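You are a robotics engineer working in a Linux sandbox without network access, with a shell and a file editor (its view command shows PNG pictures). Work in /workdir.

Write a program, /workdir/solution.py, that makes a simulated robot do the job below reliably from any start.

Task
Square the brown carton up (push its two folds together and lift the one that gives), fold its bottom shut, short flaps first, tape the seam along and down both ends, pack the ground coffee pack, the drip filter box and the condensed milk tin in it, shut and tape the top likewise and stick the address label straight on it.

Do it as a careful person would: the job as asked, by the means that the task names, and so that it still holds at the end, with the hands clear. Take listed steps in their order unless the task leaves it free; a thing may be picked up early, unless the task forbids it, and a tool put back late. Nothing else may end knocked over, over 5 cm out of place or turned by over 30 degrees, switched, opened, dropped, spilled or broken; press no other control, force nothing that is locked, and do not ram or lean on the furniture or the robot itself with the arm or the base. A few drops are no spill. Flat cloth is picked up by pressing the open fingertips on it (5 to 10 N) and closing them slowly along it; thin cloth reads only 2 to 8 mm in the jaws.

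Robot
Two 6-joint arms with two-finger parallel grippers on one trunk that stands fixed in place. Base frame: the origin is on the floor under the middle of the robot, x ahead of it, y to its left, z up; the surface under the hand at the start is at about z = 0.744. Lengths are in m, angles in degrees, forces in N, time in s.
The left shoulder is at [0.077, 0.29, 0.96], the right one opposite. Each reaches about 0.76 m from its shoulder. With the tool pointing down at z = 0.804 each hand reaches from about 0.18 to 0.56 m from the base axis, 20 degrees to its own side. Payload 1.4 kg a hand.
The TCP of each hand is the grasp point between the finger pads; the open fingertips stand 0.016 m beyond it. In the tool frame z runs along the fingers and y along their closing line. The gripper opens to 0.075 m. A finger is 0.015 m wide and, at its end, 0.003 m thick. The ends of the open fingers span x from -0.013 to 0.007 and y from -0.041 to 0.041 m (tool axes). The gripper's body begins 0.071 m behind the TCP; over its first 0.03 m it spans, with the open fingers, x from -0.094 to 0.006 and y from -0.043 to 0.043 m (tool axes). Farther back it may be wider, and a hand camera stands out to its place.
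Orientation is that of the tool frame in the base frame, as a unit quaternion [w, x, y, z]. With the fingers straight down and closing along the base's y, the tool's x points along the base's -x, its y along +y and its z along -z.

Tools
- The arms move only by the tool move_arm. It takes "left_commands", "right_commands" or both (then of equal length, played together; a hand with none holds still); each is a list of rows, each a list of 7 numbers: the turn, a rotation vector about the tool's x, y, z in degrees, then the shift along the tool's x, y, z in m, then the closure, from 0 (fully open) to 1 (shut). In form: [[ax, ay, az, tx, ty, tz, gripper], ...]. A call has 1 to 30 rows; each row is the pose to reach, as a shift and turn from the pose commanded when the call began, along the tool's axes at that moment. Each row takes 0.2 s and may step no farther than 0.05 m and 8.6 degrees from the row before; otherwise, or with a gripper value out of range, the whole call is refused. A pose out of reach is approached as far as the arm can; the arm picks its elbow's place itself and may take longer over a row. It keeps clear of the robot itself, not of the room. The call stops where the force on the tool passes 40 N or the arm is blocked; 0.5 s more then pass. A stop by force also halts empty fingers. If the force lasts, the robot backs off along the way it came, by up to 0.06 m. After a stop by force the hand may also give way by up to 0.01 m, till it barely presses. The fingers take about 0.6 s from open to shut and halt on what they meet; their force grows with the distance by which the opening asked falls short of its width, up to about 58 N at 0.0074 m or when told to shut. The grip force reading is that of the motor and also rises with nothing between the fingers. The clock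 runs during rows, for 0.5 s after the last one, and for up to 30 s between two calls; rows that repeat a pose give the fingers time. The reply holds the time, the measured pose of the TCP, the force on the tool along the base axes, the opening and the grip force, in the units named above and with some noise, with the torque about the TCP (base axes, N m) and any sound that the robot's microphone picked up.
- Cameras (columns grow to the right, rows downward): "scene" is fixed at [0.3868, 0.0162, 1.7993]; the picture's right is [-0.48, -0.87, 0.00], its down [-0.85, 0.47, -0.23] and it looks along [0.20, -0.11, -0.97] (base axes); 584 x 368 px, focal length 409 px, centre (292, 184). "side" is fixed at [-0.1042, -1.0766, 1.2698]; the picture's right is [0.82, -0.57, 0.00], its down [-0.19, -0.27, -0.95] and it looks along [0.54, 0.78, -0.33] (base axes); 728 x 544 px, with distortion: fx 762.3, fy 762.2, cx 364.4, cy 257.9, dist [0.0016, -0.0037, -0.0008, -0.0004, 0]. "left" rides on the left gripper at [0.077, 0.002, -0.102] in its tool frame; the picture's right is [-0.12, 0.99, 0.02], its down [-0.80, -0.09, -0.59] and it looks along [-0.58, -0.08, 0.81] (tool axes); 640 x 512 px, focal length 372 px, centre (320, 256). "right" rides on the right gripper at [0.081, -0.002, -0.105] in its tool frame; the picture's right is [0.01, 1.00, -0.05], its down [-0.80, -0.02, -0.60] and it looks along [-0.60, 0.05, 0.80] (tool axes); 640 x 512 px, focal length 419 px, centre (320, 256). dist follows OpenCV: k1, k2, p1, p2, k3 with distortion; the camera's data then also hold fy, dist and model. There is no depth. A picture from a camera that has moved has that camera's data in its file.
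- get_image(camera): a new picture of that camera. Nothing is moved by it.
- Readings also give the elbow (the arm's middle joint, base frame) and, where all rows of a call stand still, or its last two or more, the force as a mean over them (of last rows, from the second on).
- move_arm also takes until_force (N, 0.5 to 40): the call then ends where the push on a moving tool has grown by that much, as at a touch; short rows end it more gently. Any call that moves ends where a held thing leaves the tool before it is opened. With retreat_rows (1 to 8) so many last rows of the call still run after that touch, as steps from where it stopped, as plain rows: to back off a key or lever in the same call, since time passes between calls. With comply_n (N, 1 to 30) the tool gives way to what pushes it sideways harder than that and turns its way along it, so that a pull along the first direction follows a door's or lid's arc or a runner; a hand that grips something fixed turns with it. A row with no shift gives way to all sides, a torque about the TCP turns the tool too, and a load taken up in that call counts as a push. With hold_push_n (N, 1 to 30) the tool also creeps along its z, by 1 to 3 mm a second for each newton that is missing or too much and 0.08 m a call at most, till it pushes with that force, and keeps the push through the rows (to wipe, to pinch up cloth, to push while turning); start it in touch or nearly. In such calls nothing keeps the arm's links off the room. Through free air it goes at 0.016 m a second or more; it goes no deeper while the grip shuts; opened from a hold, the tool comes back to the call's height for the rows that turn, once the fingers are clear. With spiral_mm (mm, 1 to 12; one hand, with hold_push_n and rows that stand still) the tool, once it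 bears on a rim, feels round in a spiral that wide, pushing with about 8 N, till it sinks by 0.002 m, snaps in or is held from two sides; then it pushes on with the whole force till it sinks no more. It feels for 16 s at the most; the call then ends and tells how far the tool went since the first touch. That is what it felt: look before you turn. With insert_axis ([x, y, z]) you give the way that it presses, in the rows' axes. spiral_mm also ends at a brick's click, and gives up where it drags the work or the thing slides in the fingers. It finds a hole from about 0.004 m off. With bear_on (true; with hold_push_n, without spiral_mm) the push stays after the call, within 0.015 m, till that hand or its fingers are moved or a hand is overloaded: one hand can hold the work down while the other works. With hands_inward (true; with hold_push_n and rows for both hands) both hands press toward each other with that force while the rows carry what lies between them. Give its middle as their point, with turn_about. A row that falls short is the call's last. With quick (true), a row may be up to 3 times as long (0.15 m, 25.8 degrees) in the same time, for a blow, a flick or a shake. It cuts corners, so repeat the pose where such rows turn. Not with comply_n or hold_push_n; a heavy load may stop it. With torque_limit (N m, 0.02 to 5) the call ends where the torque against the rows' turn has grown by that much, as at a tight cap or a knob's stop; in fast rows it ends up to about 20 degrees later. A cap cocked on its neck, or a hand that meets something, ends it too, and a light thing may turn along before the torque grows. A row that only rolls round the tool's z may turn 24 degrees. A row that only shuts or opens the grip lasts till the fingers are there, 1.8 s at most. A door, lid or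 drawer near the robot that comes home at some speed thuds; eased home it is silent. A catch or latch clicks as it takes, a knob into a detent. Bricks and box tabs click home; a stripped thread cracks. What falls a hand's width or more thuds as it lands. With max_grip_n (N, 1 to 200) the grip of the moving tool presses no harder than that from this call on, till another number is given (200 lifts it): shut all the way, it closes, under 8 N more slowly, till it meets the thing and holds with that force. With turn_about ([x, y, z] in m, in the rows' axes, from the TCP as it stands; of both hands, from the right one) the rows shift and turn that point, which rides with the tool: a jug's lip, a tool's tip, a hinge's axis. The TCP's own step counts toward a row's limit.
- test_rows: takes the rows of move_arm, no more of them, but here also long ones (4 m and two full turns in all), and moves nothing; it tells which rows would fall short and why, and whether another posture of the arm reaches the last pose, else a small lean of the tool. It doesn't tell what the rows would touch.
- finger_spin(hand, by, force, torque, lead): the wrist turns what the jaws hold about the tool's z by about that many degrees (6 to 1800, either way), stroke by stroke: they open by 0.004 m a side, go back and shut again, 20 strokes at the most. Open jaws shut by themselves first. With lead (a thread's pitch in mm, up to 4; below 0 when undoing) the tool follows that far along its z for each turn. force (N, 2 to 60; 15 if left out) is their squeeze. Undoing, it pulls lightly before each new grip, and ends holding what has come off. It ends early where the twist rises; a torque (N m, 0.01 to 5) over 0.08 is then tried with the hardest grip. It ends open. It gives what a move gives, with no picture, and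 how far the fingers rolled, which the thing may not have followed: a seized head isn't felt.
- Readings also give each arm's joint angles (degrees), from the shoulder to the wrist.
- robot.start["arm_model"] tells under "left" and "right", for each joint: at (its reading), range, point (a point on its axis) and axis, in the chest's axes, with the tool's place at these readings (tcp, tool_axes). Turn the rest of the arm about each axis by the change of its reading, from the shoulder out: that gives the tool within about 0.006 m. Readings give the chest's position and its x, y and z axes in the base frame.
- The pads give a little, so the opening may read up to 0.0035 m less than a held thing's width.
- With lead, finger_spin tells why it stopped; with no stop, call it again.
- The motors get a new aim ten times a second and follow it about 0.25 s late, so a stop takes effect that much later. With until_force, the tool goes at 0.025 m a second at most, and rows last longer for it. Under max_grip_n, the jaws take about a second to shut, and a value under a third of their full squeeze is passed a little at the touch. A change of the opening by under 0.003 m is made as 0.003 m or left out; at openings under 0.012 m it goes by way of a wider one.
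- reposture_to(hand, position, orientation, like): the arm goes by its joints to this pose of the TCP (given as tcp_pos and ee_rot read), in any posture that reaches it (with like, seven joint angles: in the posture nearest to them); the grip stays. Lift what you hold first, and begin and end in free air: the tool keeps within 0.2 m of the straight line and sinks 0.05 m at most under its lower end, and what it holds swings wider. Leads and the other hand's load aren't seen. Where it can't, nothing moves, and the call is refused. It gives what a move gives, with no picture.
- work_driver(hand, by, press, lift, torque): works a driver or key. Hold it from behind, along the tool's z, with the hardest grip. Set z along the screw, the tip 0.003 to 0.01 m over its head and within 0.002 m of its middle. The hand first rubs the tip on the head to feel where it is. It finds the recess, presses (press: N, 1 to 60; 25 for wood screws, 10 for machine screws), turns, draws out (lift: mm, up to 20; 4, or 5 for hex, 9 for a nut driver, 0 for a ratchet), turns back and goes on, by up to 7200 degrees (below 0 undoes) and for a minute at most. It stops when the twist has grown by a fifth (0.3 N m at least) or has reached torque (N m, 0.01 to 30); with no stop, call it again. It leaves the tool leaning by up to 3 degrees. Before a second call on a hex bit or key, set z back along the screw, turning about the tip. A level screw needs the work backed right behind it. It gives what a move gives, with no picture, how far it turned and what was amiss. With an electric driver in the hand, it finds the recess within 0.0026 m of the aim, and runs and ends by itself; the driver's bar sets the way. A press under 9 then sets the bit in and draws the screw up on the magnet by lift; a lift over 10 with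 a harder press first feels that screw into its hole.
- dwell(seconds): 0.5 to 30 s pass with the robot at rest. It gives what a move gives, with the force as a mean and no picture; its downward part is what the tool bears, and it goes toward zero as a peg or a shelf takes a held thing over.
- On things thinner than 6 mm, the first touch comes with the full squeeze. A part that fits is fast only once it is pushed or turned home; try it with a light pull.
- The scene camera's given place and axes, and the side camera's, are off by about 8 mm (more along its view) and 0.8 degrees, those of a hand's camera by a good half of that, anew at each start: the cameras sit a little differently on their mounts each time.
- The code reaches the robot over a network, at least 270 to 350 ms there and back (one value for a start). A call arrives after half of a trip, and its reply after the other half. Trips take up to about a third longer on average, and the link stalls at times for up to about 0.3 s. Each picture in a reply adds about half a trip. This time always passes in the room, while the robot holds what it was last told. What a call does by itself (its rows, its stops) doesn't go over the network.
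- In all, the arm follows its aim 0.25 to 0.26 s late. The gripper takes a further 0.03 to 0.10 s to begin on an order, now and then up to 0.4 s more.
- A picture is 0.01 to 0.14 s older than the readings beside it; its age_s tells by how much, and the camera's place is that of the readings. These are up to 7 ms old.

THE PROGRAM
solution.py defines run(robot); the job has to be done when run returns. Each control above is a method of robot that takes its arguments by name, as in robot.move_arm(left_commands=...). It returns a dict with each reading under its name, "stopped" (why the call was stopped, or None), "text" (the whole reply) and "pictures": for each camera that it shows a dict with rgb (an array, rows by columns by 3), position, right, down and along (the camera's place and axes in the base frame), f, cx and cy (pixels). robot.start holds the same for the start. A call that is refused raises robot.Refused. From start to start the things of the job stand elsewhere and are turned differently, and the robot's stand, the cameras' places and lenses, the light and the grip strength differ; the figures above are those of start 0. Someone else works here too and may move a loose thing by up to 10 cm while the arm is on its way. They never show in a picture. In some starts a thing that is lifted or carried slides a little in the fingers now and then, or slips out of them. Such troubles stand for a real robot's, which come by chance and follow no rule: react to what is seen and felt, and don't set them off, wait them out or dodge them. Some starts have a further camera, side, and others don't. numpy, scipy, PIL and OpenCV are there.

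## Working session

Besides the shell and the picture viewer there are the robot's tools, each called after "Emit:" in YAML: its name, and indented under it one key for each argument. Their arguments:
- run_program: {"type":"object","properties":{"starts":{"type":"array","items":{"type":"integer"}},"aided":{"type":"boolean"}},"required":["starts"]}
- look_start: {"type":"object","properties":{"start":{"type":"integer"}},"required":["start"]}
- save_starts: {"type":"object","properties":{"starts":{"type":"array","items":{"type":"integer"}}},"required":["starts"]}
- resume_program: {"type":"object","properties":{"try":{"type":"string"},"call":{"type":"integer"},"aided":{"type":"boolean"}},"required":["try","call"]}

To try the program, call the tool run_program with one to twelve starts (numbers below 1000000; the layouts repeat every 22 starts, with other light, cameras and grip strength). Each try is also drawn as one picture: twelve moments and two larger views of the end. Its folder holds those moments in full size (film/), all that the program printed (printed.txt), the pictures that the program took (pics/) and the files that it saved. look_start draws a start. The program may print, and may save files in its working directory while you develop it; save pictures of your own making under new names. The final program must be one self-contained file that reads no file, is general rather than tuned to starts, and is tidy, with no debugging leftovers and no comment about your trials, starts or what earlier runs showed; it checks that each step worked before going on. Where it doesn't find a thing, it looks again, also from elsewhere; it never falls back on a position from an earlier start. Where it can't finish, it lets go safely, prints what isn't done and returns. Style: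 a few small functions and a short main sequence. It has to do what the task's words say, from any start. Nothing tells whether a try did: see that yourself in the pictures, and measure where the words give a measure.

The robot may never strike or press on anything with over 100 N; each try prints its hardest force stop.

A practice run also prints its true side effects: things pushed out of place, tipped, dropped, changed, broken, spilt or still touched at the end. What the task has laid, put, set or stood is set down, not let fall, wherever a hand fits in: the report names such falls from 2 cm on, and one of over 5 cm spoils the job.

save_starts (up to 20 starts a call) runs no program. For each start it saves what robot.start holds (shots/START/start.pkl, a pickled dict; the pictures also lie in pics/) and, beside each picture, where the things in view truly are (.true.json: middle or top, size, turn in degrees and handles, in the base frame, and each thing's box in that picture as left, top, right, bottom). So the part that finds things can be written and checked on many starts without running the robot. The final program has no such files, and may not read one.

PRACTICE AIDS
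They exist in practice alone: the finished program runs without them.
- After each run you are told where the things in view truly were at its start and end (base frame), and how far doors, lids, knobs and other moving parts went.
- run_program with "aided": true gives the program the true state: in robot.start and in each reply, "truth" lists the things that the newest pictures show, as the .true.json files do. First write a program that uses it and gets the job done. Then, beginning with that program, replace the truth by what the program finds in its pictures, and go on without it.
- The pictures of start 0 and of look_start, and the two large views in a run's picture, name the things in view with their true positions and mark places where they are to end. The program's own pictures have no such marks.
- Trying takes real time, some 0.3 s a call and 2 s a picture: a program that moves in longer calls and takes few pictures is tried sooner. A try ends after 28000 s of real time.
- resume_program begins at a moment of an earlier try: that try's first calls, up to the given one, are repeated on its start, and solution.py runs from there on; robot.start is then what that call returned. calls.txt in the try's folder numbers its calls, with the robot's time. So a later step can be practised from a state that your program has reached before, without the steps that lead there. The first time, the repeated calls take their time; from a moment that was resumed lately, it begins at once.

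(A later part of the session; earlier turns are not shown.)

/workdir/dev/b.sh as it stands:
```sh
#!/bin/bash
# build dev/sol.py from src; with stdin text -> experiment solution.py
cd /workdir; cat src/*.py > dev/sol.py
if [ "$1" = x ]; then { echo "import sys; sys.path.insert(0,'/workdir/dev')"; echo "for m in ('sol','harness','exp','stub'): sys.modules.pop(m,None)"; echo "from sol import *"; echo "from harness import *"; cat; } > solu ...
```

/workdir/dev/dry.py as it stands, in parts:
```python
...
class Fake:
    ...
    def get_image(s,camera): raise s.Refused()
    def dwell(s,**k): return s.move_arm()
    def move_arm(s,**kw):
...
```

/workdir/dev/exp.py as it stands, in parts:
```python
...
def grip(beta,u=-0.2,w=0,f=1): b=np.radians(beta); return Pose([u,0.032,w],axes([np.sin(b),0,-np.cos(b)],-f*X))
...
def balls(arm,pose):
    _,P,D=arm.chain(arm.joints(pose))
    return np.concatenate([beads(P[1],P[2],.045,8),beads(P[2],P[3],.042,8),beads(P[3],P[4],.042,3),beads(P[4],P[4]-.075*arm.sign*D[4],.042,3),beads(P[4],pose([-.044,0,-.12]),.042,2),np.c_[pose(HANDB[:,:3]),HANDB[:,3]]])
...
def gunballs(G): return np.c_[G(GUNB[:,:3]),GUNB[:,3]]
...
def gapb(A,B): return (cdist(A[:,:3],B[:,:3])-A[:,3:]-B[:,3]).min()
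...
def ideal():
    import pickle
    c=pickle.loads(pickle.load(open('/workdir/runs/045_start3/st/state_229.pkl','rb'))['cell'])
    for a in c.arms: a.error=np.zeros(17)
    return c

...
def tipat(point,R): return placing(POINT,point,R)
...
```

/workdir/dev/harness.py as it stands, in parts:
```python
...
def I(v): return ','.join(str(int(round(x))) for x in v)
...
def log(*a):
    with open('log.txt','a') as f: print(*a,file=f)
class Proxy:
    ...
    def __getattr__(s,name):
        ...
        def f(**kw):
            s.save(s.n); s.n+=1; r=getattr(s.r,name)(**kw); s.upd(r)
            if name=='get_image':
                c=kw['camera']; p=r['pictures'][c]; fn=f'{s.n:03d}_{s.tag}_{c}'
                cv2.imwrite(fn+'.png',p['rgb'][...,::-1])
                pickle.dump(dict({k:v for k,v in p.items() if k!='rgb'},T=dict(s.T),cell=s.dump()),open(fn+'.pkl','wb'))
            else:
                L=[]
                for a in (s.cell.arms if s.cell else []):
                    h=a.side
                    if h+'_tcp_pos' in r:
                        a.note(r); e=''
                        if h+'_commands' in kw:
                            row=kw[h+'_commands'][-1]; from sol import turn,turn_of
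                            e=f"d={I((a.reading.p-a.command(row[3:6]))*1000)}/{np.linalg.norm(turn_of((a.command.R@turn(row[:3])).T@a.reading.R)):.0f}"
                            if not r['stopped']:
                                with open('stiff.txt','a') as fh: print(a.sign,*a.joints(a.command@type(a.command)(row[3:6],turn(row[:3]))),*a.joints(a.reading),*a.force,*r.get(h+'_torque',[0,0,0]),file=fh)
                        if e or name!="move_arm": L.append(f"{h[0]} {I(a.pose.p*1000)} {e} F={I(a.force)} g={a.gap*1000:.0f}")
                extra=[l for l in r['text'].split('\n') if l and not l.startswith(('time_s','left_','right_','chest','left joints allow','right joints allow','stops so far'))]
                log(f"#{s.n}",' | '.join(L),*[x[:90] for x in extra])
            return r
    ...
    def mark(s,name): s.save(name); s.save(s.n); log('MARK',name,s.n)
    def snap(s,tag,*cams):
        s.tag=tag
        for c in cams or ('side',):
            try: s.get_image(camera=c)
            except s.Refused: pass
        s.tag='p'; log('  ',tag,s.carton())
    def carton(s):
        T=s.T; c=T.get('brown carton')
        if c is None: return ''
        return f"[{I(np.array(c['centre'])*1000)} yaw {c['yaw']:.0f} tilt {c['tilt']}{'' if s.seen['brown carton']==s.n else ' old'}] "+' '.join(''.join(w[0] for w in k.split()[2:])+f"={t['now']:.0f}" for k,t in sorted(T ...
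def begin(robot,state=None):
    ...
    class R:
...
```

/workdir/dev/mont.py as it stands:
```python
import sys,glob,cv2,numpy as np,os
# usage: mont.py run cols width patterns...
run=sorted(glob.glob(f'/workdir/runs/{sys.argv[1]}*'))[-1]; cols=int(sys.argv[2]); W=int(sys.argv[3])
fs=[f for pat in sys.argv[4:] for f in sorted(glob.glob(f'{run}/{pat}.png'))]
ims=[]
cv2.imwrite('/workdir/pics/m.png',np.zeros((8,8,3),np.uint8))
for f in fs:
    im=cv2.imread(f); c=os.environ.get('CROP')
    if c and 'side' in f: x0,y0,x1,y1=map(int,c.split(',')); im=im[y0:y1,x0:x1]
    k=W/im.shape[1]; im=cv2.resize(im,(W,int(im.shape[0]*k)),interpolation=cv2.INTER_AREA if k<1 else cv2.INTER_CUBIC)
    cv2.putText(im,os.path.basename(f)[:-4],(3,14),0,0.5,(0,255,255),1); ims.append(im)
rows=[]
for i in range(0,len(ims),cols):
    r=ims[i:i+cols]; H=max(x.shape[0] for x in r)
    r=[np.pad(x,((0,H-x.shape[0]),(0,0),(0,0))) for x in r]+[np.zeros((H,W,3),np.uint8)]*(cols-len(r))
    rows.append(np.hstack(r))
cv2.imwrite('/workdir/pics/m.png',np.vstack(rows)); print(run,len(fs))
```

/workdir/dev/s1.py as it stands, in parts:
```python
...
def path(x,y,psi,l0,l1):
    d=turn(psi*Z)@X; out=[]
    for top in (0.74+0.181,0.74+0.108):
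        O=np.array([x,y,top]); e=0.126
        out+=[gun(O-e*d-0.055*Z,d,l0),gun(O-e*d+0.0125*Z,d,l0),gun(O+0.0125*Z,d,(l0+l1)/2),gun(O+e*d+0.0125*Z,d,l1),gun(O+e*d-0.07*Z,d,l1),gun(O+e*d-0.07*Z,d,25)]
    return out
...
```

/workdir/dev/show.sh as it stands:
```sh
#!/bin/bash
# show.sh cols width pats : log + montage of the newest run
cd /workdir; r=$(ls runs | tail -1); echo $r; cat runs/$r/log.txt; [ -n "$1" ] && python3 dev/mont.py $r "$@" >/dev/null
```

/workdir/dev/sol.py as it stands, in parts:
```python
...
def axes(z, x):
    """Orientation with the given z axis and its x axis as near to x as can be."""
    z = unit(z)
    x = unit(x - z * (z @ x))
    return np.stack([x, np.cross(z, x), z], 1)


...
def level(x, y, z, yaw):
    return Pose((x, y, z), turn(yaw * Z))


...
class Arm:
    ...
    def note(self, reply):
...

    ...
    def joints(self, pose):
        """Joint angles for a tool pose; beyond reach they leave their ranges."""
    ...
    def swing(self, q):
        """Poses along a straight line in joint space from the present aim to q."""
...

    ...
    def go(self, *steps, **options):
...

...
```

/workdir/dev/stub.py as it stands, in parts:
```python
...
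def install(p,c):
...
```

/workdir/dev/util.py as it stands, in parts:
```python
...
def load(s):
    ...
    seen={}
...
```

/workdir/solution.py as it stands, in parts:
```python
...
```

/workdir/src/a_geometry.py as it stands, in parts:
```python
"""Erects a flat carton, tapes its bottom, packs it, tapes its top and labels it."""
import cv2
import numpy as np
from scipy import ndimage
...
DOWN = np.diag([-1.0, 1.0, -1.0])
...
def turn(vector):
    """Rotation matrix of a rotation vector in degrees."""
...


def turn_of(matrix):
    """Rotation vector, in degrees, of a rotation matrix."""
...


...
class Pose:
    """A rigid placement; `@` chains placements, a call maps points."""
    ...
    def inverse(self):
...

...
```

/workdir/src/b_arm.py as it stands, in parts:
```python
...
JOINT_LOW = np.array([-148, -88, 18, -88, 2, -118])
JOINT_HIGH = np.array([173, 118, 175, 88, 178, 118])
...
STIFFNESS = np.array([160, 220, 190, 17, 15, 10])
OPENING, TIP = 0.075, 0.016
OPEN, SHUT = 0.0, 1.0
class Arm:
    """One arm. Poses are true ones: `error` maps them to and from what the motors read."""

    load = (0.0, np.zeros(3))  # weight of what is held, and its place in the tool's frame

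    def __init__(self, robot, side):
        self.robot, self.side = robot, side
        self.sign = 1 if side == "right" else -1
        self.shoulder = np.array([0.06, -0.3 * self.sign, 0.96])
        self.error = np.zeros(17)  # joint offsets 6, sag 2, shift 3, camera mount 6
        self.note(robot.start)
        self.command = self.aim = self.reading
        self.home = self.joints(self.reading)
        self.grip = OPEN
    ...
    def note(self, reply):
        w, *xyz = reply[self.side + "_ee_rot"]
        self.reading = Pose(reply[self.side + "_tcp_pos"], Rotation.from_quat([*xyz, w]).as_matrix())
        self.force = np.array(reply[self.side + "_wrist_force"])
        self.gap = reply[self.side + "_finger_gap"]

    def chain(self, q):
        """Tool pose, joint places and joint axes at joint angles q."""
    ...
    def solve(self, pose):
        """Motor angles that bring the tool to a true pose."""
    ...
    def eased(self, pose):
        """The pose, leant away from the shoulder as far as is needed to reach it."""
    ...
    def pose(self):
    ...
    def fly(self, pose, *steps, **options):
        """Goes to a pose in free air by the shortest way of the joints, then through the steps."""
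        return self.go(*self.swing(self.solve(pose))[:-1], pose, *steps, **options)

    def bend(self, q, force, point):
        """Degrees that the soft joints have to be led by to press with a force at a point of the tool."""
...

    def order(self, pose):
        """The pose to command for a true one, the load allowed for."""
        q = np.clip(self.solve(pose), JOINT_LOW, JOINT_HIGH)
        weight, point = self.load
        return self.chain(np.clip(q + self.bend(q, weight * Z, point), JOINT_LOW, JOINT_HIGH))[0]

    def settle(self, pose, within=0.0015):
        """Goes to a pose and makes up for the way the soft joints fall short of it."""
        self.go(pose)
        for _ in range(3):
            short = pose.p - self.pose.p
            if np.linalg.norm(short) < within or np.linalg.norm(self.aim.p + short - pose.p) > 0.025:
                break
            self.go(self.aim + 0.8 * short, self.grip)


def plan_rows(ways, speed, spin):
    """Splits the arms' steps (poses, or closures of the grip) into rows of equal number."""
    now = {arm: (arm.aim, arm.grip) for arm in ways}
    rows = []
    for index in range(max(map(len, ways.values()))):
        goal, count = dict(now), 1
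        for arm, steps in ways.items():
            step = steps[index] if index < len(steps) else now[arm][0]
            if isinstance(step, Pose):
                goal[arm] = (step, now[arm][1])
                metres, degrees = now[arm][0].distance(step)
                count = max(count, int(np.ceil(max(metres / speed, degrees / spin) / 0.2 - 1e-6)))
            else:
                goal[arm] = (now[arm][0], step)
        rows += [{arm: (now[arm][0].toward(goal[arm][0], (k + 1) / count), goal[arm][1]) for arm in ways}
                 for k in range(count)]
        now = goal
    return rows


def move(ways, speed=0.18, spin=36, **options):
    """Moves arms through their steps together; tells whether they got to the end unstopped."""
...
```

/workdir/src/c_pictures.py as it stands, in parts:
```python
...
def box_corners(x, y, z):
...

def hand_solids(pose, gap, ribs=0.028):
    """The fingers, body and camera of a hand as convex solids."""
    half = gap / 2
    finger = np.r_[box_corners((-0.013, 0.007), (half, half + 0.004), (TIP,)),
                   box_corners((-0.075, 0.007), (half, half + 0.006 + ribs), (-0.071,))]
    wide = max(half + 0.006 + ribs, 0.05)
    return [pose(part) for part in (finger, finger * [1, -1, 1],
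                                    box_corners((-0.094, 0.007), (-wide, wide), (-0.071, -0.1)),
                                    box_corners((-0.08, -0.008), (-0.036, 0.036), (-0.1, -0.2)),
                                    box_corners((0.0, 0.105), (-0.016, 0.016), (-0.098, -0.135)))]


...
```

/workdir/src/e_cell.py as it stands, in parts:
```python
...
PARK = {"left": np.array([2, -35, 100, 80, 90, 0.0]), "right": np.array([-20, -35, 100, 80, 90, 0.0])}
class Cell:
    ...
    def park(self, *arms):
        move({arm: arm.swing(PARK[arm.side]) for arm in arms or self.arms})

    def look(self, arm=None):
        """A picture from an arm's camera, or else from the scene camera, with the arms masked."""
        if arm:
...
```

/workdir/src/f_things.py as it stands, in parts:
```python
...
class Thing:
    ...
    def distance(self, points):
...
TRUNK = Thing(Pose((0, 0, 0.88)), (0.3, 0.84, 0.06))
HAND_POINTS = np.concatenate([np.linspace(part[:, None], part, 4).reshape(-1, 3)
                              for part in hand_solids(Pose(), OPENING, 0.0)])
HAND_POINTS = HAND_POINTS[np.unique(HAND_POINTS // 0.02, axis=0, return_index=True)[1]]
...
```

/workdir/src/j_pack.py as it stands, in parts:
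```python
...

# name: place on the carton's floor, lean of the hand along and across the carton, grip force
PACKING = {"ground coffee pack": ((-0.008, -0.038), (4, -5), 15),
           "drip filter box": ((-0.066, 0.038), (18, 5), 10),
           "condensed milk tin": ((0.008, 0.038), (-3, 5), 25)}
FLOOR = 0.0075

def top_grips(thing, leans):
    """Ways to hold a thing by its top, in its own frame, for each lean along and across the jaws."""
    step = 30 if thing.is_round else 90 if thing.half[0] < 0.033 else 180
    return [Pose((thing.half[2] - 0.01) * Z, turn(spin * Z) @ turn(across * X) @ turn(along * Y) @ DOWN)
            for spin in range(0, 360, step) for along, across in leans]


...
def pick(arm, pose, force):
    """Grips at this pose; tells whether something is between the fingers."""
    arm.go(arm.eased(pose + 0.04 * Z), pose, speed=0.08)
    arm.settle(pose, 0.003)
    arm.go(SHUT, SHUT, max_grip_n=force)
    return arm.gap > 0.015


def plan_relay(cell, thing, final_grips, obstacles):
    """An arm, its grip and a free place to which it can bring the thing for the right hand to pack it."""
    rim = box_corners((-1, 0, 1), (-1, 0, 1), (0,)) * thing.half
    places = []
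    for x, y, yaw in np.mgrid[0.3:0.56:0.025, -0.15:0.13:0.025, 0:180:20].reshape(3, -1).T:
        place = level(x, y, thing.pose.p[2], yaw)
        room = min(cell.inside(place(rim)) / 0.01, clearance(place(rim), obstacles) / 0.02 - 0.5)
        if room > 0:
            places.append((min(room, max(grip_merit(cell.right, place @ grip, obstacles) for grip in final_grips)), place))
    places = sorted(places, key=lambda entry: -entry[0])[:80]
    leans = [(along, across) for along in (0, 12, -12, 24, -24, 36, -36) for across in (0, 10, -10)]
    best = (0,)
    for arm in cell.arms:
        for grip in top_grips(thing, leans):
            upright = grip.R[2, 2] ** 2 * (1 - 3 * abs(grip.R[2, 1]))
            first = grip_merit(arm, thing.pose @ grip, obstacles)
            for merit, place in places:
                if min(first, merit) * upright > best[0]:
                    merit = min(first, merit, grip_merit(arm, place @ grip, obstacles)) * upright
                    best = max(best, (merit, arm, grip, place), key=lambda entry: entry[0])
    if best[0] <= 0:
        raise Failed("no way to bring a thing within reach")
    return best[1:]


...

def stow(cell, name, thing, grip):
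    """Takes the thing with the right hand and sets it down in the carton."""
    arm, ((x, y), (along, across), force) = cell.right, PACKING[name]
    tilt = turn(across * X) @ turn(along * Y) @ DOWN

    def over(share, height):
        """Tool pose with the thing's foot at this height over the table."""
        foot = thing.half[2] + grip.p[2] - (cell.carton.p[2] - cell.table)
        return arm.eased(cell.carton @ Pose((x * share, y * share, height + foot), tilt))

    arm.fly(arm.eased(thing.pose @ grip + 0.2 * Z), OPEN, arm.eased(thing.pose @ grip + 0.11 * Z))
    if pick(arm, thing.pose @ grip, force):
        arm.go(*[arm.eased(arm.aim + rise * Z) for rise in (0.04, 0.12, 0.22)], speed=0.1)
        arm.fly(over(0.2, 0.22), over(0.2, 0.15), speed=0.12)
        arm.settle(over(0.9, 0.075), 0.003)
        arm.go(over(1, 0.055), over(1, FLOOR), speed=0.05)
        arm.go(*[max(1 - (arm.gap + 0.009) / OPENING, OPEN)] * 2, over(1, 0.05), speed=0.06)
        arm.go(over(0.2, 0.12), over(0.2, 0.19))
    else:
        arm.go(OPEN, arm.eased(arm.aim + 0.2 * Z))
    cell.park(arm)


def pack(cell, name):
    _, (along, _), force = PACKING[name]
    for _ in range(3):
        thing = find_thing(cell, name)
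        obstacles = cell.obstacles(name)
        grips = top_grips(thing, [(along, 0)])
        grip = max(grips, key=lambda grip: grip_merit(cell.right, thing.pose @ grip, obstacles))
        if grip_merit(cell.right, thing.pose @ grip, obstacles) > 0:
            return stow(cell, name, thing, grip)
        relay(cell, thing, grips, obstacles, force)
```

```bash
cd /workdir && python3 - <<'E'
import numpy as np
np.set_printoptions(precision=2,suppress=True,linewidth=200)
D=np.load('runs/049_start3/fr.npy'); d=D[D[:,0]==-1]
for r in d[1:15]: print(' '.join(f'{x:5.2f}' for x in r[13:19]-r[7:13]))
for s in (3,0,18):
    D=np.load(f'runs/049_start{s}/fr.npy')
    for sg in (-1,1):
        d=D[D[:,0]==sg][15:]; e=d[:,13:19]-d[:,7:13]; mv=d[:,13:19]-d[:,1:7]; out=[]
        for j in range(6):
            k=np.abs(mv[:,j])>0.5; A=np.c_[np.ones(k.sum()),-np.sign(mv[k,j])]; x=np.linalg.lstsq(A,e[k,j],rcond=None)[0]
            out.append(f'{x[0]:5.2f} {x[1]:4.2f} ~{np.std(e[k,j]-A@x):.2f}')
        print(s,sg,' | '.join(out))
E
```

```text
-0.23 -0.37 -0.12 -0.66 -0.83 -1.30
-0.23 -0.30 -0.17 -0.29 -0.47 -0.77
 0.02  0.13  0.18  0.46  0.45  0.12
 0.05  0.07  0.37  0.47  0.66  0.48
-0.08  0.03  0.39  0.47  0.42  0.43
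 0.07  0.19  0.35  0.64  0.65  0.72
-0.10  0.27  0.38  0.58  0.67  0.50
 0.41  0.38  0.21  0.54  1.01  1.00
 0.21 -0.00 -0.14 -0.29 -0.06 -0.06
 0.04 -0.14 -0.16 -0.58 -0.57 -0.63
 0.10  0.01 -0.39 -0.59 -0.46 -0.74
 0.13  0.06 -0.27 -0.55 -0.52 -0.59
 0.04 -0.10 -0.29 -0.51 -0.57 -0.87
 0.08 -0.19  0.06 -0.50 -0.33 -0.70
3 -1 -0.01 0.06 ~0.16 |  0.09 0.18 ~0.21 | -0.13 0.13 ~0.26 |  0.10 0.49 ~0.46 |  0.04 0.88 ~0.46 | -0.02 1.01 ~0.32
3 1 -0.02 0.12 ~0.10 |  0.11 0.16 ~0.19 | -0.01 0.18 ~0.25 | -0.04 0.64 ~0.30 | -0.09 0.97 ~0.47 |  0.03 0.91 ~0.25
0 -1 -0.07 0.10 ~0.13 |  0.14 0.22 ~0.22 | -0.12 0.19 ~0.30 |  0.12 0.72 ~0.44 | -0.07 0.86 ~0.34 | -0.05 0.96 ~0.38
0 1  0.08 0.04 ~0.16 |  0.10 0.22 ~0.20 | -0.08 0.16 ~0.21 |  0.17 0.68 ~0.33 | -0.01 0.95 ~0.38 |  0.03 1.02 ~0.42
18 -1  0.01 0.04 ~0.11 |  0.03 0.18 ~0.22 | -0.01 0.09 ~0.35 |  0.08 0.61 ~0.44 |  0.01 0.93 ~0.39 |  0.07 0.97 ~0.37
18 1  0.08 0.07 ~0.17 |  0.19 0.25 ~0.18 | -0.11 0.18 ~0.20 |  0.05 0.78 ~0.37 |  0.02 0.90 ~0.42 |  0.08 0.96 ~0.48
```

```bash
cd /workdir && dev/b.sh x <<'E'
from exp import *
def run(robot):
    p,c=begin(robot,('048',305)); L,R=c.arms
    r=robot.move_arm(right_commands=[[0,0,0,0,0,0,0]]); log(r['text']); log([k for k in r])
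    r=robot.test_rows(right_commands=[[0,0,0,0,0,0,0],[0,0,0,0,0,1.0,0]]); log(r['text'])
    x=Rotation.from_matrix(R.command.R).as_quat()
    r=robot.reposture_to(hand='right',position=list(R.command.p),orientation=[x[3],*x[:3]]); R.note(r); log([l for l in r['text'].split('\n') if not l.startswith(('left','right_','chest'))],R.joints(R.reading)-R.joints(R.command))
    for q in ([20,5,100,60,90,0.],[10,10,110,50,70,60.],[-10,0,100,60,110,-60.]):
        R.go(*R.swing(np.array(q))); log(R.joints(R.reading)-R.joints(R.command))
    for q in ([20,5,100,60,90,0.],[10,10,110,50,70,60.],[10,0,100,60,110,-60.]):
        L.go(*L.swing(np.array(q))); log(L.joints(L.reading)-L.joints(L.command))
E
```

```text
(no output)
```

Emit:
resume_program:
  try: "048_start3"
  call: 305
  aided: true

```text
start 3: the program ran to its end; ended at 686 s after 9 calls; force stops 1, the hardest at 40 N; side effects: parcel phin broken; picture: runs/050_start3/film.png
truly, at the start (base frame, m): brown carton middle [0.365, -0.091, 0.751], turned -83.0 degrees; ground coffee pack middle [0.311, 0.262, 0.77], turned -73.0 degrees; brown carton inside top [0.32, -0.096, 0.827], turned -83.0 degrees; drip filter box middle [0.309, 0.133, 0.784], turned -24.0 degrees; condensed milk tin middle [0.382, 0.287, 0.777], turned -39.0 degrees; address label middle [0.615, 0.224, 0.824], turned -56.0 degrees; brown carton left bottom flap middle [0.276, -0.066, 0.757], turned to 0.0 degrees (shut 90.0, open 0.0); brown carton front bottom flap middle [0.276, -0.102, 0.751], turned to 0.0 degrees (shut 90.0, open 0.0); brown carton left wall middle [0.36, -0.056, 0.757], turned to 2.0 degrees (shut 90.0, open 0.0); brown carton left top flap middle [0.445, -0.046, 0.757], turned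 to 0.0 degrees (shut 90.0, open 0.0); brown carton back bottom flap middle [0.295, -0.251, 0.76], turned to 0.0 degrees (shut 90.0, open 0.0); brown carton front top flap middle [0.453, -0.08, 0.751], turned to 0.0 degrees (shut 90.0, open 0.0); brown carton back wall middle [0.383, -0.24, 0.76], turned to 178.0 degrees (shut 90.0, open 0.0); brown carton right bottom flap middle [0.303, -0.285, 0.753], turned to -0.0 degrees (shut 90.0, open 0.0); brown carton right wall middle [0.387, -0.275, 0.753], turned to 2.0 degrees (shut 90.0, open 0.0); brown carton back top flap middle [0.471, -0.229, 0.76], turned to 0.0 degrees (shut 90.0, open 0.0)
truly, at the end (base frame, m): brown carton middle [0.472, -0.233, 0.801], turned -70.0 degrees; ground coffee pack middle [0.442, -0.016, 0.778], turned 64.0 degrees; brown carton inside top [0.399, -0.26, 0.757], turned -70.0 degrees; drip filter box middle [0.404, -0.176, 0.791], turned -73.0 degrees; condensed milk tin middle [0.393, 0.29, 0.777], turned -40.0 degrees; address label middle [0.615, 0.224, 0.824], turned -56.0 degrees; brown carton right top flap middle [0.437, -0.365, 0.886], turned to 0.0 degrees (shut 90.0, open 0.0); brown carton back top flap middle [0.327, -0.285, 0.89], turned to 0.6 degrees (shut 90.0, open 0.0); brown carton right wall middle [0.437, -0.365, 0.801], turned to 90.0 degrees (shut 90.0, open 0.0); brown carton front top flap middle [0.472, -0.233, 0.89], turned to -0.5 degrees (shut 90.0, open 0.0); brown carton back wall middle [0.327, -0.286, 0.801], turned to 90.0 degrees (shut 90.0, open 0.0); red tape gun middle [0.483, -0.492, 0.778], turned 56.0 degrees; brown carton right bottom flap middle [0.424, -0.329, 0.754], turned to 89.9 degrees (shut 90.0, open 0.0); brown carton left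 top flap middle [0.361, -0.153, 0.886], turned to -1.4 degrees (shut 90.0, open 0.0); brown carton back bottom flap middle [0.363, -0.272, 0.751], turned to 90.2 degrees (shut 90.0, open 0.0); label feeder middle [0.636, 0.239, 0.786], turned -56.0 degrees
truly, parts that move: brown carton left bottom flap turns from 90 (shut) to 0 (open) degrees: 0 at the start, 0 to 0 on the way, 0 at the end; brown carton front bottom flap turns from 90 (shut) to 0 (open) degrees: 0 at the start, 0 to 90.2 on the way, 90.2 at the end; brown carton left wall turns from 90 (shut) to 0 (open) degrees: 2 at the start, 2 to 90 on the way, 90 at the end; brown carton left top flap turns from 90 (shut) to 0 (open) degrees: 0 at the start, -1.4 to 2.8 on the way, -1.4 at the end; brown carton back bottom flap turns from 90 (shut) to 0 (open) degrees: 0 at the start, 0 to 90.2 on the way, 90.2 at the end; brown carton front top flap turns from 90 (shut) to 0 (open) degrees: 0 at the start, -13.5 to 0.8 on the way, -0.5 at the end; brown carton back wall turns from 90 (shut) to 0 (open) degrees: 178 at the start, 90 to 178 on the way, 90 at the end; brown carton right bottom flap turns from 90 (shut) to 0 (open) degrees: -0 at the start, -0 to 89.9 on the way, 89.9 at the end
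```

```bash
cd /workdir && dev/show.sh | cut -c1-600
```

```text
050_start3
time_s: 664.1
left_tcp_pos: [0.2294, 0.2929, 1.1134]
left_ee_rot: [0.289, 0.013, 0.957, -0.004]
left_wrist_force: [-1.2, -0.6, -0.1]
left_mean force: [-0.77, -0.68, 0.17]
left_torque: [-0.02, -0.03, 0.01]
left_finger_gap: 0.0747
left_gripper_force: 0.1
left_joint angles: [2.8, -33.2, 0.0, 98.5, 81.0, 90.7, 1.0]
left_elbow: [-0.064, 0.3061, 1.181]
right_tcp_pos: [0.2064, -0.3546, 1.1089]
right_ee_rot: [0.311, 0.18, 0.933, -0.034]
right_wrist_force: [0.0, -0.7, 2.3]
right_mean force: [0.04, -0.77, 1.33]
right_torque: [0.0, -0.04, 0.03]
right_finger_gap: 0.075
right_gripper_force: 0.1
right_joint angles: [-24.8, -38.4, 0.0, 102.2, 80.0, 85.5, -1.5]
right_elbow: [-0.071, -0.24, 1.1669]
right joints allow a turn about the tool's z of: [110.0, -140.0]
chest position: [0.0002, 0.0, 0.96]
chest axes: [[1.0, 0.0, 0.0], [0.0, 1.0, 0.0], [0.0, 0.0, 1.0]]
stops so far: 1, the hardest at 40 N
['stopped', 'text', 'time_s', 'left_tcp_pos', 'left_ee_rot', 'left_wrist_force', 'left_mean force', 'left_torque', 'left_finger_gap', 'left_gripper_force', 'left_joint angles', 'left_elbow', 'right_tcp_pos', 'right_ee_rot', 'right_wrist_force', 'right_mean force', 'right_torque', 'right_finger_gap', 'right_gripper_force', 'right_joint angles', 'right_elbow', "right joints allow a turn about the tool's z of", 'chest position', 'chest axes', 'stops so far', 'truth', 'pictures']
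right hand would fall short: row 2 (row 2: joint 2 at its end (1 is at the shoulder); short by 0.258 m and 0.0 degrees; no clear posture reaches the last pose from here)
['time_s: 665.5', 'stops so far: 1, the hardest at 40 N'] [-0.147 -0.052  0.247  0.092 -1.073 -0.631]
#306 r 353,-195,970 d=-3,-2,0/1 F=-3,0,-1 g=60
[ 0.    -0.263  0.26   0.482  0.432  0.679]
#307 r 364,-158,928 d=-2,-4,-1/2 F=0,0,2 g=60
[-0.033 -0.173 -0.09   0.686  1.039 -1.666]
#308 r 361,-448,1021 d=2,2,-3/2 F=1,0,-1 g=60
[-0.097  0.406 -0.231 -0.112 -1.054  1.648]
#309 l 358,208,956 d=-7,4,-4/2 F=-3,1,-2 g=75
[-0.183  0.113  0.627  1.249  0.339  0.417]
#310 l 370,162,916 d=-4,3,-3/2 F=0,0,2 g=75
[ 0.016  0.549 -0.322  1.462  0.879 -0.976]
#311 l 408,337,1000 d=0,-3,-7/2 F=4,-1,1 g=75
[ 0.131  1.296 -0.417  0.611 -0.772  1.973]
```

```bash
cd /workdir
python3 - <<'E'
s=open('src/b_arm.py').read()
s=s.replace('''OPENING, TIP''','''FRICTION = np.array([0.08, 0.2, 0.2, 0.6, 0.8, 0.85])
OPENING, TIP''',1)
s=s.replace('''in the tool's frame
''','''in the tool's frame
    wanted = lead = np.zeros(6)  # the last joint angles asked for, and how far they were led against friction
''',1)
s=s.replace('''        self.force = np.array(reply[self.side + "_wrist_force"])
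''','''        self.force = np.array(reply[self.side + "_wrist_force"])
        self.posture = reply.get(self.side + "_joint angles")
''')
a=s.index('    def order'); b=s.index('def plan_rows')
s=s[:a]+'''    def order(self, pose):
        """The pose to command next for a true one, the load and the joints' friction allowed for."""
        q = np.clip(self.solve(pose), JOINT_LOW, JOINT_HIGH)
        self.wanted, self.lead = q, np.clip(self.lead + 2 * (q - self.wanted), -FRICTION, FRICTION)
        weight, point = self.load
        return self.chain(np.clip(q + self.lead + self.bend(q, weight * Z, point), JOINT_LOW, JOINT_HIGH))[0]

    def resync(self):
        """In free air: makes the robot's commanded pose agree with ours again after stops have shifted it."""
        off = self.joints(self.reading) - self.wanted
        if (np.abs(off) > 0.5 + 1.3 * FRICTION + 0.1 * self.load[0]).any():
            *xyz, w = Rotation.from_matrix(self.command.R).as_quat().tolist()
            with suppress(self.robot.Refused):
                self.note(self.robot.reposture_to(hand=self.side, position=self.command.p.tolist(),
                                                  orientation=[w, *xyz], like=self.posture))

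    def settle(self, pose):
        """Goes to a pose in free air and returns the shift that makes up for the joints falling short of it."""
        shift = np.zeros(3)
        for _ in range(3):
            self.go(pose + shift, self.grip)
            short = pose.p - self.pose.p
            if not 0.002 < np.linalg.norm(short) < 0.02:
                break
            shift += 0.7 * short
        return shift


'''+s[b:]
s=s.replace('''        return self.go(*self.swing(self.solve(pose))[:-1], pose, *steps, **options)
''','''        arrived = self.go(*self.swing(self.solve(pose))[:-1], pose, *steps, **options)
        if arrived:
            self.resync()
        return arrived
''')
open('src/b_arm.py','w').write(s)
s=open('src/a_geometry.py').read()
s=s.replace('import cv2\n','from contextlib import suppress\n\nimport cv2\n',1); open('src/a_geometry.py','w').write(s)
s=open('src/e_cell.py').read()
s=s.replace('''        move({arm: arm.swing(PARK[arm.side]) for arm in arms or self.arms})
''','''        move({arm: arm.swing(PARK[arm.side]) for arm in arms or self.arms})
        for arm in arms or self.arms:
            arm.resync()
'''); open('src/e_cell.py','w').write(s)
s=open('src/c_pictures.py').read()
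s=s.replace('def hand_solids(pose, gap, ribs=0.028):','def hand_solids(pose, gap):').replace('half + 0.006 + ribs), (-0.071','half + 0.034), (-0.071').replace('    wide = max(half + 0.006 + ribs, 0.05)\n','').replace('(-wide, wide)','(-0.05, 0.05)')
open('src/c_pictures.py','w').write(s)
s=open('src/f_things.py').read()
s=s.replace('OPENING, 0.0)','OPENING)').replace('part, 4)','part, 7)').replace('// 0.02','// 0.012'); open('src/f_things.py','w').write(s)
s=open('src/j_pack.py').read()
s=s.replace('''# name: place on the carton's floor, lean of the hand along and across the carton, grip force
PACKING = {"ground coffee pack": ((-0.008, -0.038), (4, -5), 15),
           "drip filter box": ((-0.066, 0.038), (18, 5), 10),
           "condensed milk tin": ((0.008, 0.038), (-3, 5), 25)}''','''# name: place along the carton, lean of the hand along it and toward the wall that the thing goes to, grip force
PACKING = {"ground coffee pack": (0.005, (0, 16), 15),
           "drip filter box": (-0.056, (15, -15), 10),
           "condensed milk tin": (0.005, (0, -15), 25)}''')
s=s.replace('''    arm.go(arm.eased(pose + 0.04 * Z), pose, speed=0.08)
    arm.settle(pose, 0.003)
    arm.go(SHUT, SHUT, max_grip_n=force)
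    return arm.gap > 0.015
''','''    shift = arm.settle(pose @ Pose(-0.04 * Z))
    arrived = arm.go(pose + shift, speed=0.05)
    return arrived and arm.go(SHUT, SHUT, max_grip_n=force) and arm.gap > 0.015
''')
a=s.index('def stow'); b=s.index('def pack')
s=s[:a]+'''def stow(cell, name, thing, grip):
    """Takes the thing with the right hand and sets it down in the carton."""
    arm, (x, (along, across), force) = cell.right, PACKING[name]
    tilt = turn(across * X) @ turn(along * Y) @ DOWN
    foot = (Pose(R=tilt) @ grip.inverse())(box_corners(*np.outer(thing.half, (-1, 1))))[:, 2].min()

    def over(share, height):
        """Tool pose with the thing's foot at this height over the table, that share of the way to its wall."""
        place = (x * (0.5 + share / 2), share * y, cell.table + height - foot - cell.carton.p[2])
        return arm.eased(cell.carton @ Pose(place, tilt))

    arm.fly(arm.eased(thing.pose @ grip + 0.2 * Z), OPEN, arm.eased(thing.pose @ grip + 0.11 * Z))
    if pick(arm, thing.pose @ grip, force):
        y = np.sign(across) * (0.056 - arm.gap / 2)
        arm.go(*[arm.eased(arm.aim + rise * Z) for rise in (0.04, 0.12, 0.22)], speed=0.1)
        arm.fly(over(0.3, 0.215), speed=0.12)
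        arm.go(over(0.3, 0.15), over(0.5, 0.1), over(1, 0.058), speed=0.08)
        arm.go(over(1, FLOOR), speed=0.04)
        arm.go(*[max(1 - (arm.gap + 0.012) / OPENING, OPEN)] * 2, over(0.8, 0.05), speed=0.06)
        arm.go(over(0.3, 0.12), over(0.3, 0.19))
    else:
        arm.go(OPEN, OPEN, arm.eased(arm.aim + 0.2 * Z))
    cell.park(arm)


'''+s[b:]
s=s.replace('''    return [Pose((thing.half[2] - 0.01) * Z, turn(spin * Z) @ turn(across * X) @ turn(along * Y) @ DOWN)
            for spin in range(0, 360, step) for along, across in leans]''','''    return [Pose((off, 0, thing.half[2] - 0.01), turn(spin * Z) @ turn(across * X) @ turn(along * Y) @ DOWN)
            for off in offsets for spin in range(0, 360, step) for along, across in leans]''').replace('def top_grips(thing, leans):','def top_grips(thing, leans, offsets=(0,)):')
s=s.replace('for across in (0, 10, -10)]','for across in (0, 8, -8, 16, -16)]').replace('''        for grip in top_grips(thing, leans):
            upright = grip.R[2, 2] ** 2 * (1 - 3 * abs(grip.R[2, 1]))''','''        for grip in top_grips(thing, leans, (0, 0.025, -0.025) if thing.half[0] > 0.045 else (0,)):
            upright = grip.R[2, 2] ** 2 * (1 - 2 * abs(grip.R[2, 1])) * (1 - 15 * abs(grip.p[0]))''')
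open('src/j_pack.py','w').write(s)
s=open('dev/harness.py').read()
s=s.replace('''e=f"d={I((a.reading.p-a.command(row[3:6]))*1000)}/{np.linalg.norm(turn_of((a.command.R@turn(row[:3])).T@a.reading.R)):.0f}"''','''w=a.chain(a.wanted)[0]; e=f"d={I((a.reading.p-w.p)*1000)}/{w.distance(a.reading)[1]:.0f}"''')
s=s.replace('''if e or name!="move_arm":''','''if e or kw.get('hand')==h:''').replace('''log(f"#{s.n}",''','''log(f"#{s.n}"+('' if name=='move_arm' else ' '+name[:5]),''')
open('dev/harness.py','w').write(s)
s=open('dev/dry.py').read()
s=s.replace("    def dwell(","    def reposture_to(s,**k): return s.move_arm()\n    def dwell("); open('dev/dry.py','w').write(s)
E
dev/b.sh x <<'E'
from exp import *
import stub
def run(robot):
    p,c=begin(robot,('048',255)); L,R=c.arms; stub.install(p,c); c.park()
    for n in list(PACKING)[:1]+list(PACKING): pack(c,n); p.mark(n[:4])
    p.snap('e','scene','side'); p.mark('end')
E
time python3 dev/dry.py; python3 -c "
import sys; sys.path.insert(0,'dev'); from sol import *; print(HAND_POINTS.shape)"
```

```text
dry ok 366
(443, 3)
real	0m11.272s
user	0m11.013s
sys	0m0.157s
```

```bash
cd /workdir && dev/b.sh x <<'E'
from exp import *
import stub,sol
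def run(robot):
    p,c=begin(robot,('048',255)); L,R=c.arms; stub.install(p,c); c.park()
    op=sol.pick
    def pk(arm,pose,f):
        r=op(arm,pose,f); p.snap('g',arm.side); return r
    sol.pick=pk
    for n in PACKING:
        for k in range(2):
            pack(c,n); p.snap('e','scene')
            if np.abs(c.carton.inverse()(p.T[n]['centre'])[:2]).max()<.1: break
        p.mark(n[:4])
    R.fly(R.eased(c.carton@Pose([0,-.03,.12],turn(90*Z)@DOWN))); p.snap('z','right'); c.park(R); p.mark('end')
E
```

```text
(no output)
```

Emit:
resume_program:
  try: "048_start3"
  call: 255
  aided: true

```text
start 3: the program ran to its end; ended at 802 s after 117 calls; force stops 0; side effects: parcel phin broken; picture: runs/051_start3/film.png
truly, at the start (base frame, m): brown carton middle [0.365, -0.091, 0.751], turned -83.0 degrees; ground coffee pack middle [0.311, 0.262, 0.77], turned -73.0 degrees; brown carton inside top [0.32, -0.096, 0.827], turned -83.0 degrees; drip filter box middle [0.309, 0.133, 0.784], turned -24.0 degrees; condensed milk tin middle [0.382, 0.287, 0.777], turned -39.0 degrees; address label middle [0.615, 0.224, 0.824], turned -56.0 degrees; brown carton left bottom flap middle [0.276, -0.066, 0.757], turned to 0.0 degrees (shut 90.0, open 0.0); brown carton front bottom flap middle [0.276, -0.102, 0.751], turned to 0.0 degrees (shut 90.0, open 0.0); brown carton left wall middle [0.36, -0.056, 0.757], turned to 2.0 degrees (shut 90.0, open 0.0); brown carton left top flap middle [0.445, -0.046, 0.757], turned to 0.0 degrees (shut 90.0, open 0.0); brown carton back bottom flap middle [0.295, -0.251, 0.76], turned to 0.0 degrees (shut 90.0, open 0.0); brown carton front top flap middle [0.453, -0.08, 0.751], turned to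 0.0 degrees (shut 90.0, open 0.0); brown carton back wall middle [0.383, -0.24, 0.76], turned to 178.0 degrees (shut 90.0, open 0.0); brown carton right bottom flap middle [0.303, -0.285, 0.753], turned to -0.0 degrees (shut 90.0, open 0.0); brown carton right wall middle [0.387, -0.275, 0.753], turned to 2.0 degrees (shut 90.0, open 0.0); brown carton back top flap middle [0.471, -0.229, 0.76], turned to 0.0 degrees (shut 90.0, open 0.0)
truly, at the end (base frame, m): brown carton middle [0.475, -0.234, 0.801], turned -63.0 degrees; ground coffee pack middle [0.445, -0.247, 0.777], turned -61.0 degrees; brown carton inside top [0.407, -0.269, 0.757], turned -63.0 degrees; drip filter box middle [0.366, -0.234, 0.791], turned -62.0 degrees; condensed milk tin middle [0.381, -0.292, 0.783], turned -67.0 degrees; address label middle [0.615, 0.224, 0.824], turned -56.0 degrees; brown carton back top flap middle [0.339, -0.304, 0.89], turned to 0.6 degrees (shut 90.0, open 0.0); brown carton left top flap middle [0.355, -0.17, 0.886], turned to -0.0 degrees (shut 90.0, open 0.0); brown carton right top flap middle [0.458, -0.368, 0.886], turned to 0.0 degrees (shut 90.0, open 0.0); brown carton back wall middle [0.338, -0.305, 0.801], turned to 90.0 degrees (shut 90.0, open 0.0); brown carton front top flap middle [0.475, -0.234, 0.89], turned to -0.4 degrees (shut 90.0, open 0.0); brown carton left wall middle [0.355, -0.17, 0.801], turned to 90.0 degrees (shut 90.0, open 0.0); brown carton right wall middle [0.458, -0.368, 0.801], turned to 90.0 degrees (shut 90.0, open 0.0); brown carton back bottom flap middle [0.372, -0.287, 0.751], turned to 90.1 degrees (shut 90.0, open 0.0); brown carton left bottom flap middle [0.372, -0.204, 0.754], turned to 89.8 degrees (shut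 90.0, open 0.0); brown carton right bottom flap middle [0.441, -0.334, 0.754], turned to 89.8 degrees (shut 90.0, open 0.0)
truly, parts that move: brown carton left bottom flap turns from 90 (shut) to 0 (open) degrees: 0 at the start, 0 to 89.9 on the way, 89.8 at the end; brown carton front bottom flap turns from 90 (shut) to 0 (open) degrees: 0 at the start, 0 to 90.2 on the way, 90.1 at the end; brown carton left wall turns from 90 (shut) to 0 (open) degrees: 2 at the start, 2 to 90 on the way, 90 at the end; brown carton left top flap turns from 90 (shut) to 0 (open) degrees: 0 at the start, 0 to 0 on the way, -0 at the end; brown carton back bottom flap turns from 90 (shut) to 0 (open) degrees: 0 at the start, 0 to 90.2 on the way, 90.1 at the end; brown carton front top flap turns from 90 (shut) to 0 (open) degrees: 0 at the start, -13.5 to 0.8 on the way, -0.4 at the end; brown carton back wall turns from 90 (shut) to 0 (open) degrees: 178 at the start, 90 to 178 on the way, 90 at the end; brown carton right bottom flap turns from 90 (shut) to 0 (open) degrees: -0 at the start, -0 to 89.9 on the way, 89.8 at the end
```

```bash
cd /workdir && dev/show.sh 4 330 '*_g_*' '*_z_*' | cut -c1-100 | grep -E 'stopped|MARK|repos|^[a-z]|  e ' 
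```

```text
#257 repos l 239,296,1087  F=-1,-1,-3 g=38
#258 repos r 210,-354,1107  F=-1,-1,-3 g=0
ground coffee pack [0.311, 0.262, 0.77] -73.0
ground coffee pack [0.336, 0.301, 0.77] -65.0
ground coffee pack [0.349, 0.003, 0.77] 60.0
#292 repos r 213,-353,1109  F=0,-1,2 g=75
   e [474,-234,801 yaw -62 tilt 90] bbf=90 lbf=90 lw=90 rbf=90
ground coffee pack [0.438, -0.041, 0.77] 59.0
   e [474,-234,801 yaw -62 tilt 90] bbf=90 lbf=90 lw=90 rbf=90
MARK grou 310
drip filter box [0.487, 0.308, 0.784] 1.0
drip filter box [0.343, -0.047, 0.784] 120.0
#339 repos r 212,-358,1109  F=0,0,-2 g=62
   e [475,-234,801 yaw -63 tilt 90] bbf=90 lbf=90 lw=90 rbf=90
MARK drip 340
condensed milk tin [0.402, 0.296, 0.777] -39.0
condensed milk tin [0.327, -0.049, 0.777] 1.0
   e [475,-234,801 yaw -63 tilt 90] bbf=90 lbf=90 lw=90 rbf=90
MARK cond 369
MARK end 372
```

View /workdir/pics/m.png

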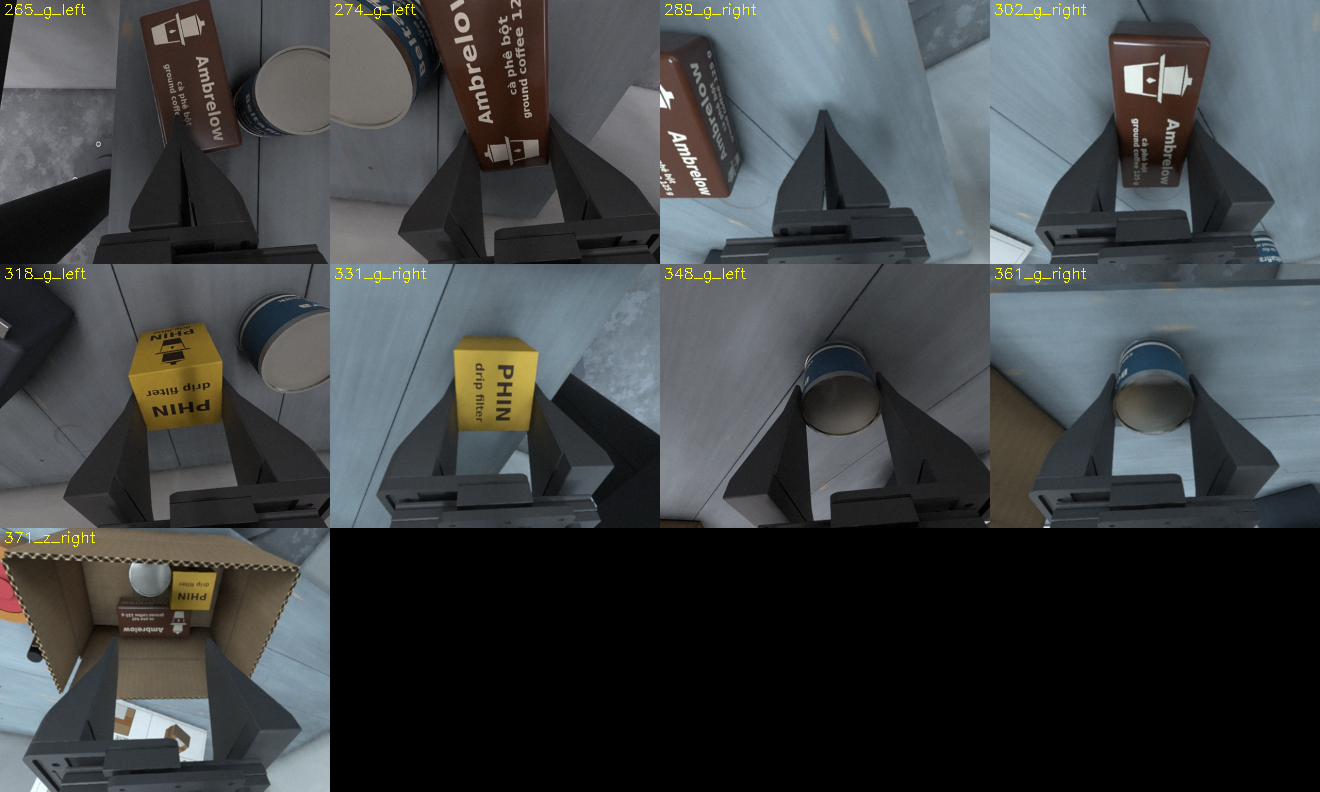

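```bash
cd /workdir
cat > /tmp/a.py <<'E'
import sys; sys.path.insert(0,'/workdir/dev')
from sol import *; from exp import *
c=ideal(); L,R=c.arms; T=0.745
def tape_path(B,l1=55):
    ex=B.R[:,0]
    return [gun(B([x,0,z]),-ex,l) for x,z,l in ((.02,.0125,10),(-.05,.0125,30),(-.09,.0125,45),(-.112,.0125,l1),(-.124,0,l1),(-.124,-.06,l1))]
for x,az,lean in ((-.07,-40,68),(-.07,-55,68),(-.03,-45,68),(-.03,-55,68),(-.03,-55,74),(.02,-50,70),(-.03,-65,70)):
  out=[]
  for W in ((.42,-.17,.181,-60),(.45,-.12,.181,-60),(.42,-.17,.181,-54),(.41,-.27,.107,-62),(.44,-.23,.107,-62),(.41,-.27,.107,-56)):
    B=level(W[0],W[1],T+W[2],W[3]); H=grip(22,-.2,-.004,-1); G=tape_path(B)
    P=B@tipat([x,.055,0],axes(turn(az*Z)@turn(-lean*Y)@-Z,-Z)); b=balls(L,P)
    out.append(f"{mg(L,P,P+.05*Z):3.0f} {1000*min(gapb(b,balls(R,g@H)) for g in G):3.0f} {1000*min(gapb(b,gunballs(g)) for g in G):3.0f}")
  print(x,az,lean,' | '.join(out))
E
python3 /tmp/a.py
```

```text
-0.07 -40 68  27  29   2 |  23   4 -23 |  33  51  12 |  33  52  12 |  29  39  10 |  39  69  12
-0.07 -55 68  10  22  -4 | -20  -9 -28 |  22  60  24 |  -3  55  24 | -11  34   9 |  26  86  24
-0.03 -45 68  25  16 -13 |  22 -20 -38 |  30  47  21 |  20  42  18 |  12  22  -5 |  35  70  22
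-0.03 -55 68 -12  11  -4 | -22 -12 -18 |  23  46  17 | -19  47  22 | -25  24   1 |   5  74  28
-0.03 -55 74  -7  18  -8 | -21  -4  -8 |  18  51  22 | -13  53  28 | -20  29   7 |  22  79  33
0.02 -50 70 -13   1 -10 | -21 -22 -24 |  20  33  10 | -26  35  20 | -29  13   0 | -13  61  27
-0.03 -65 70 -38  30  28 | -54  14  15 | -18  46  34 | -46  51  34 | -54  32  24 | -24  77  34
```

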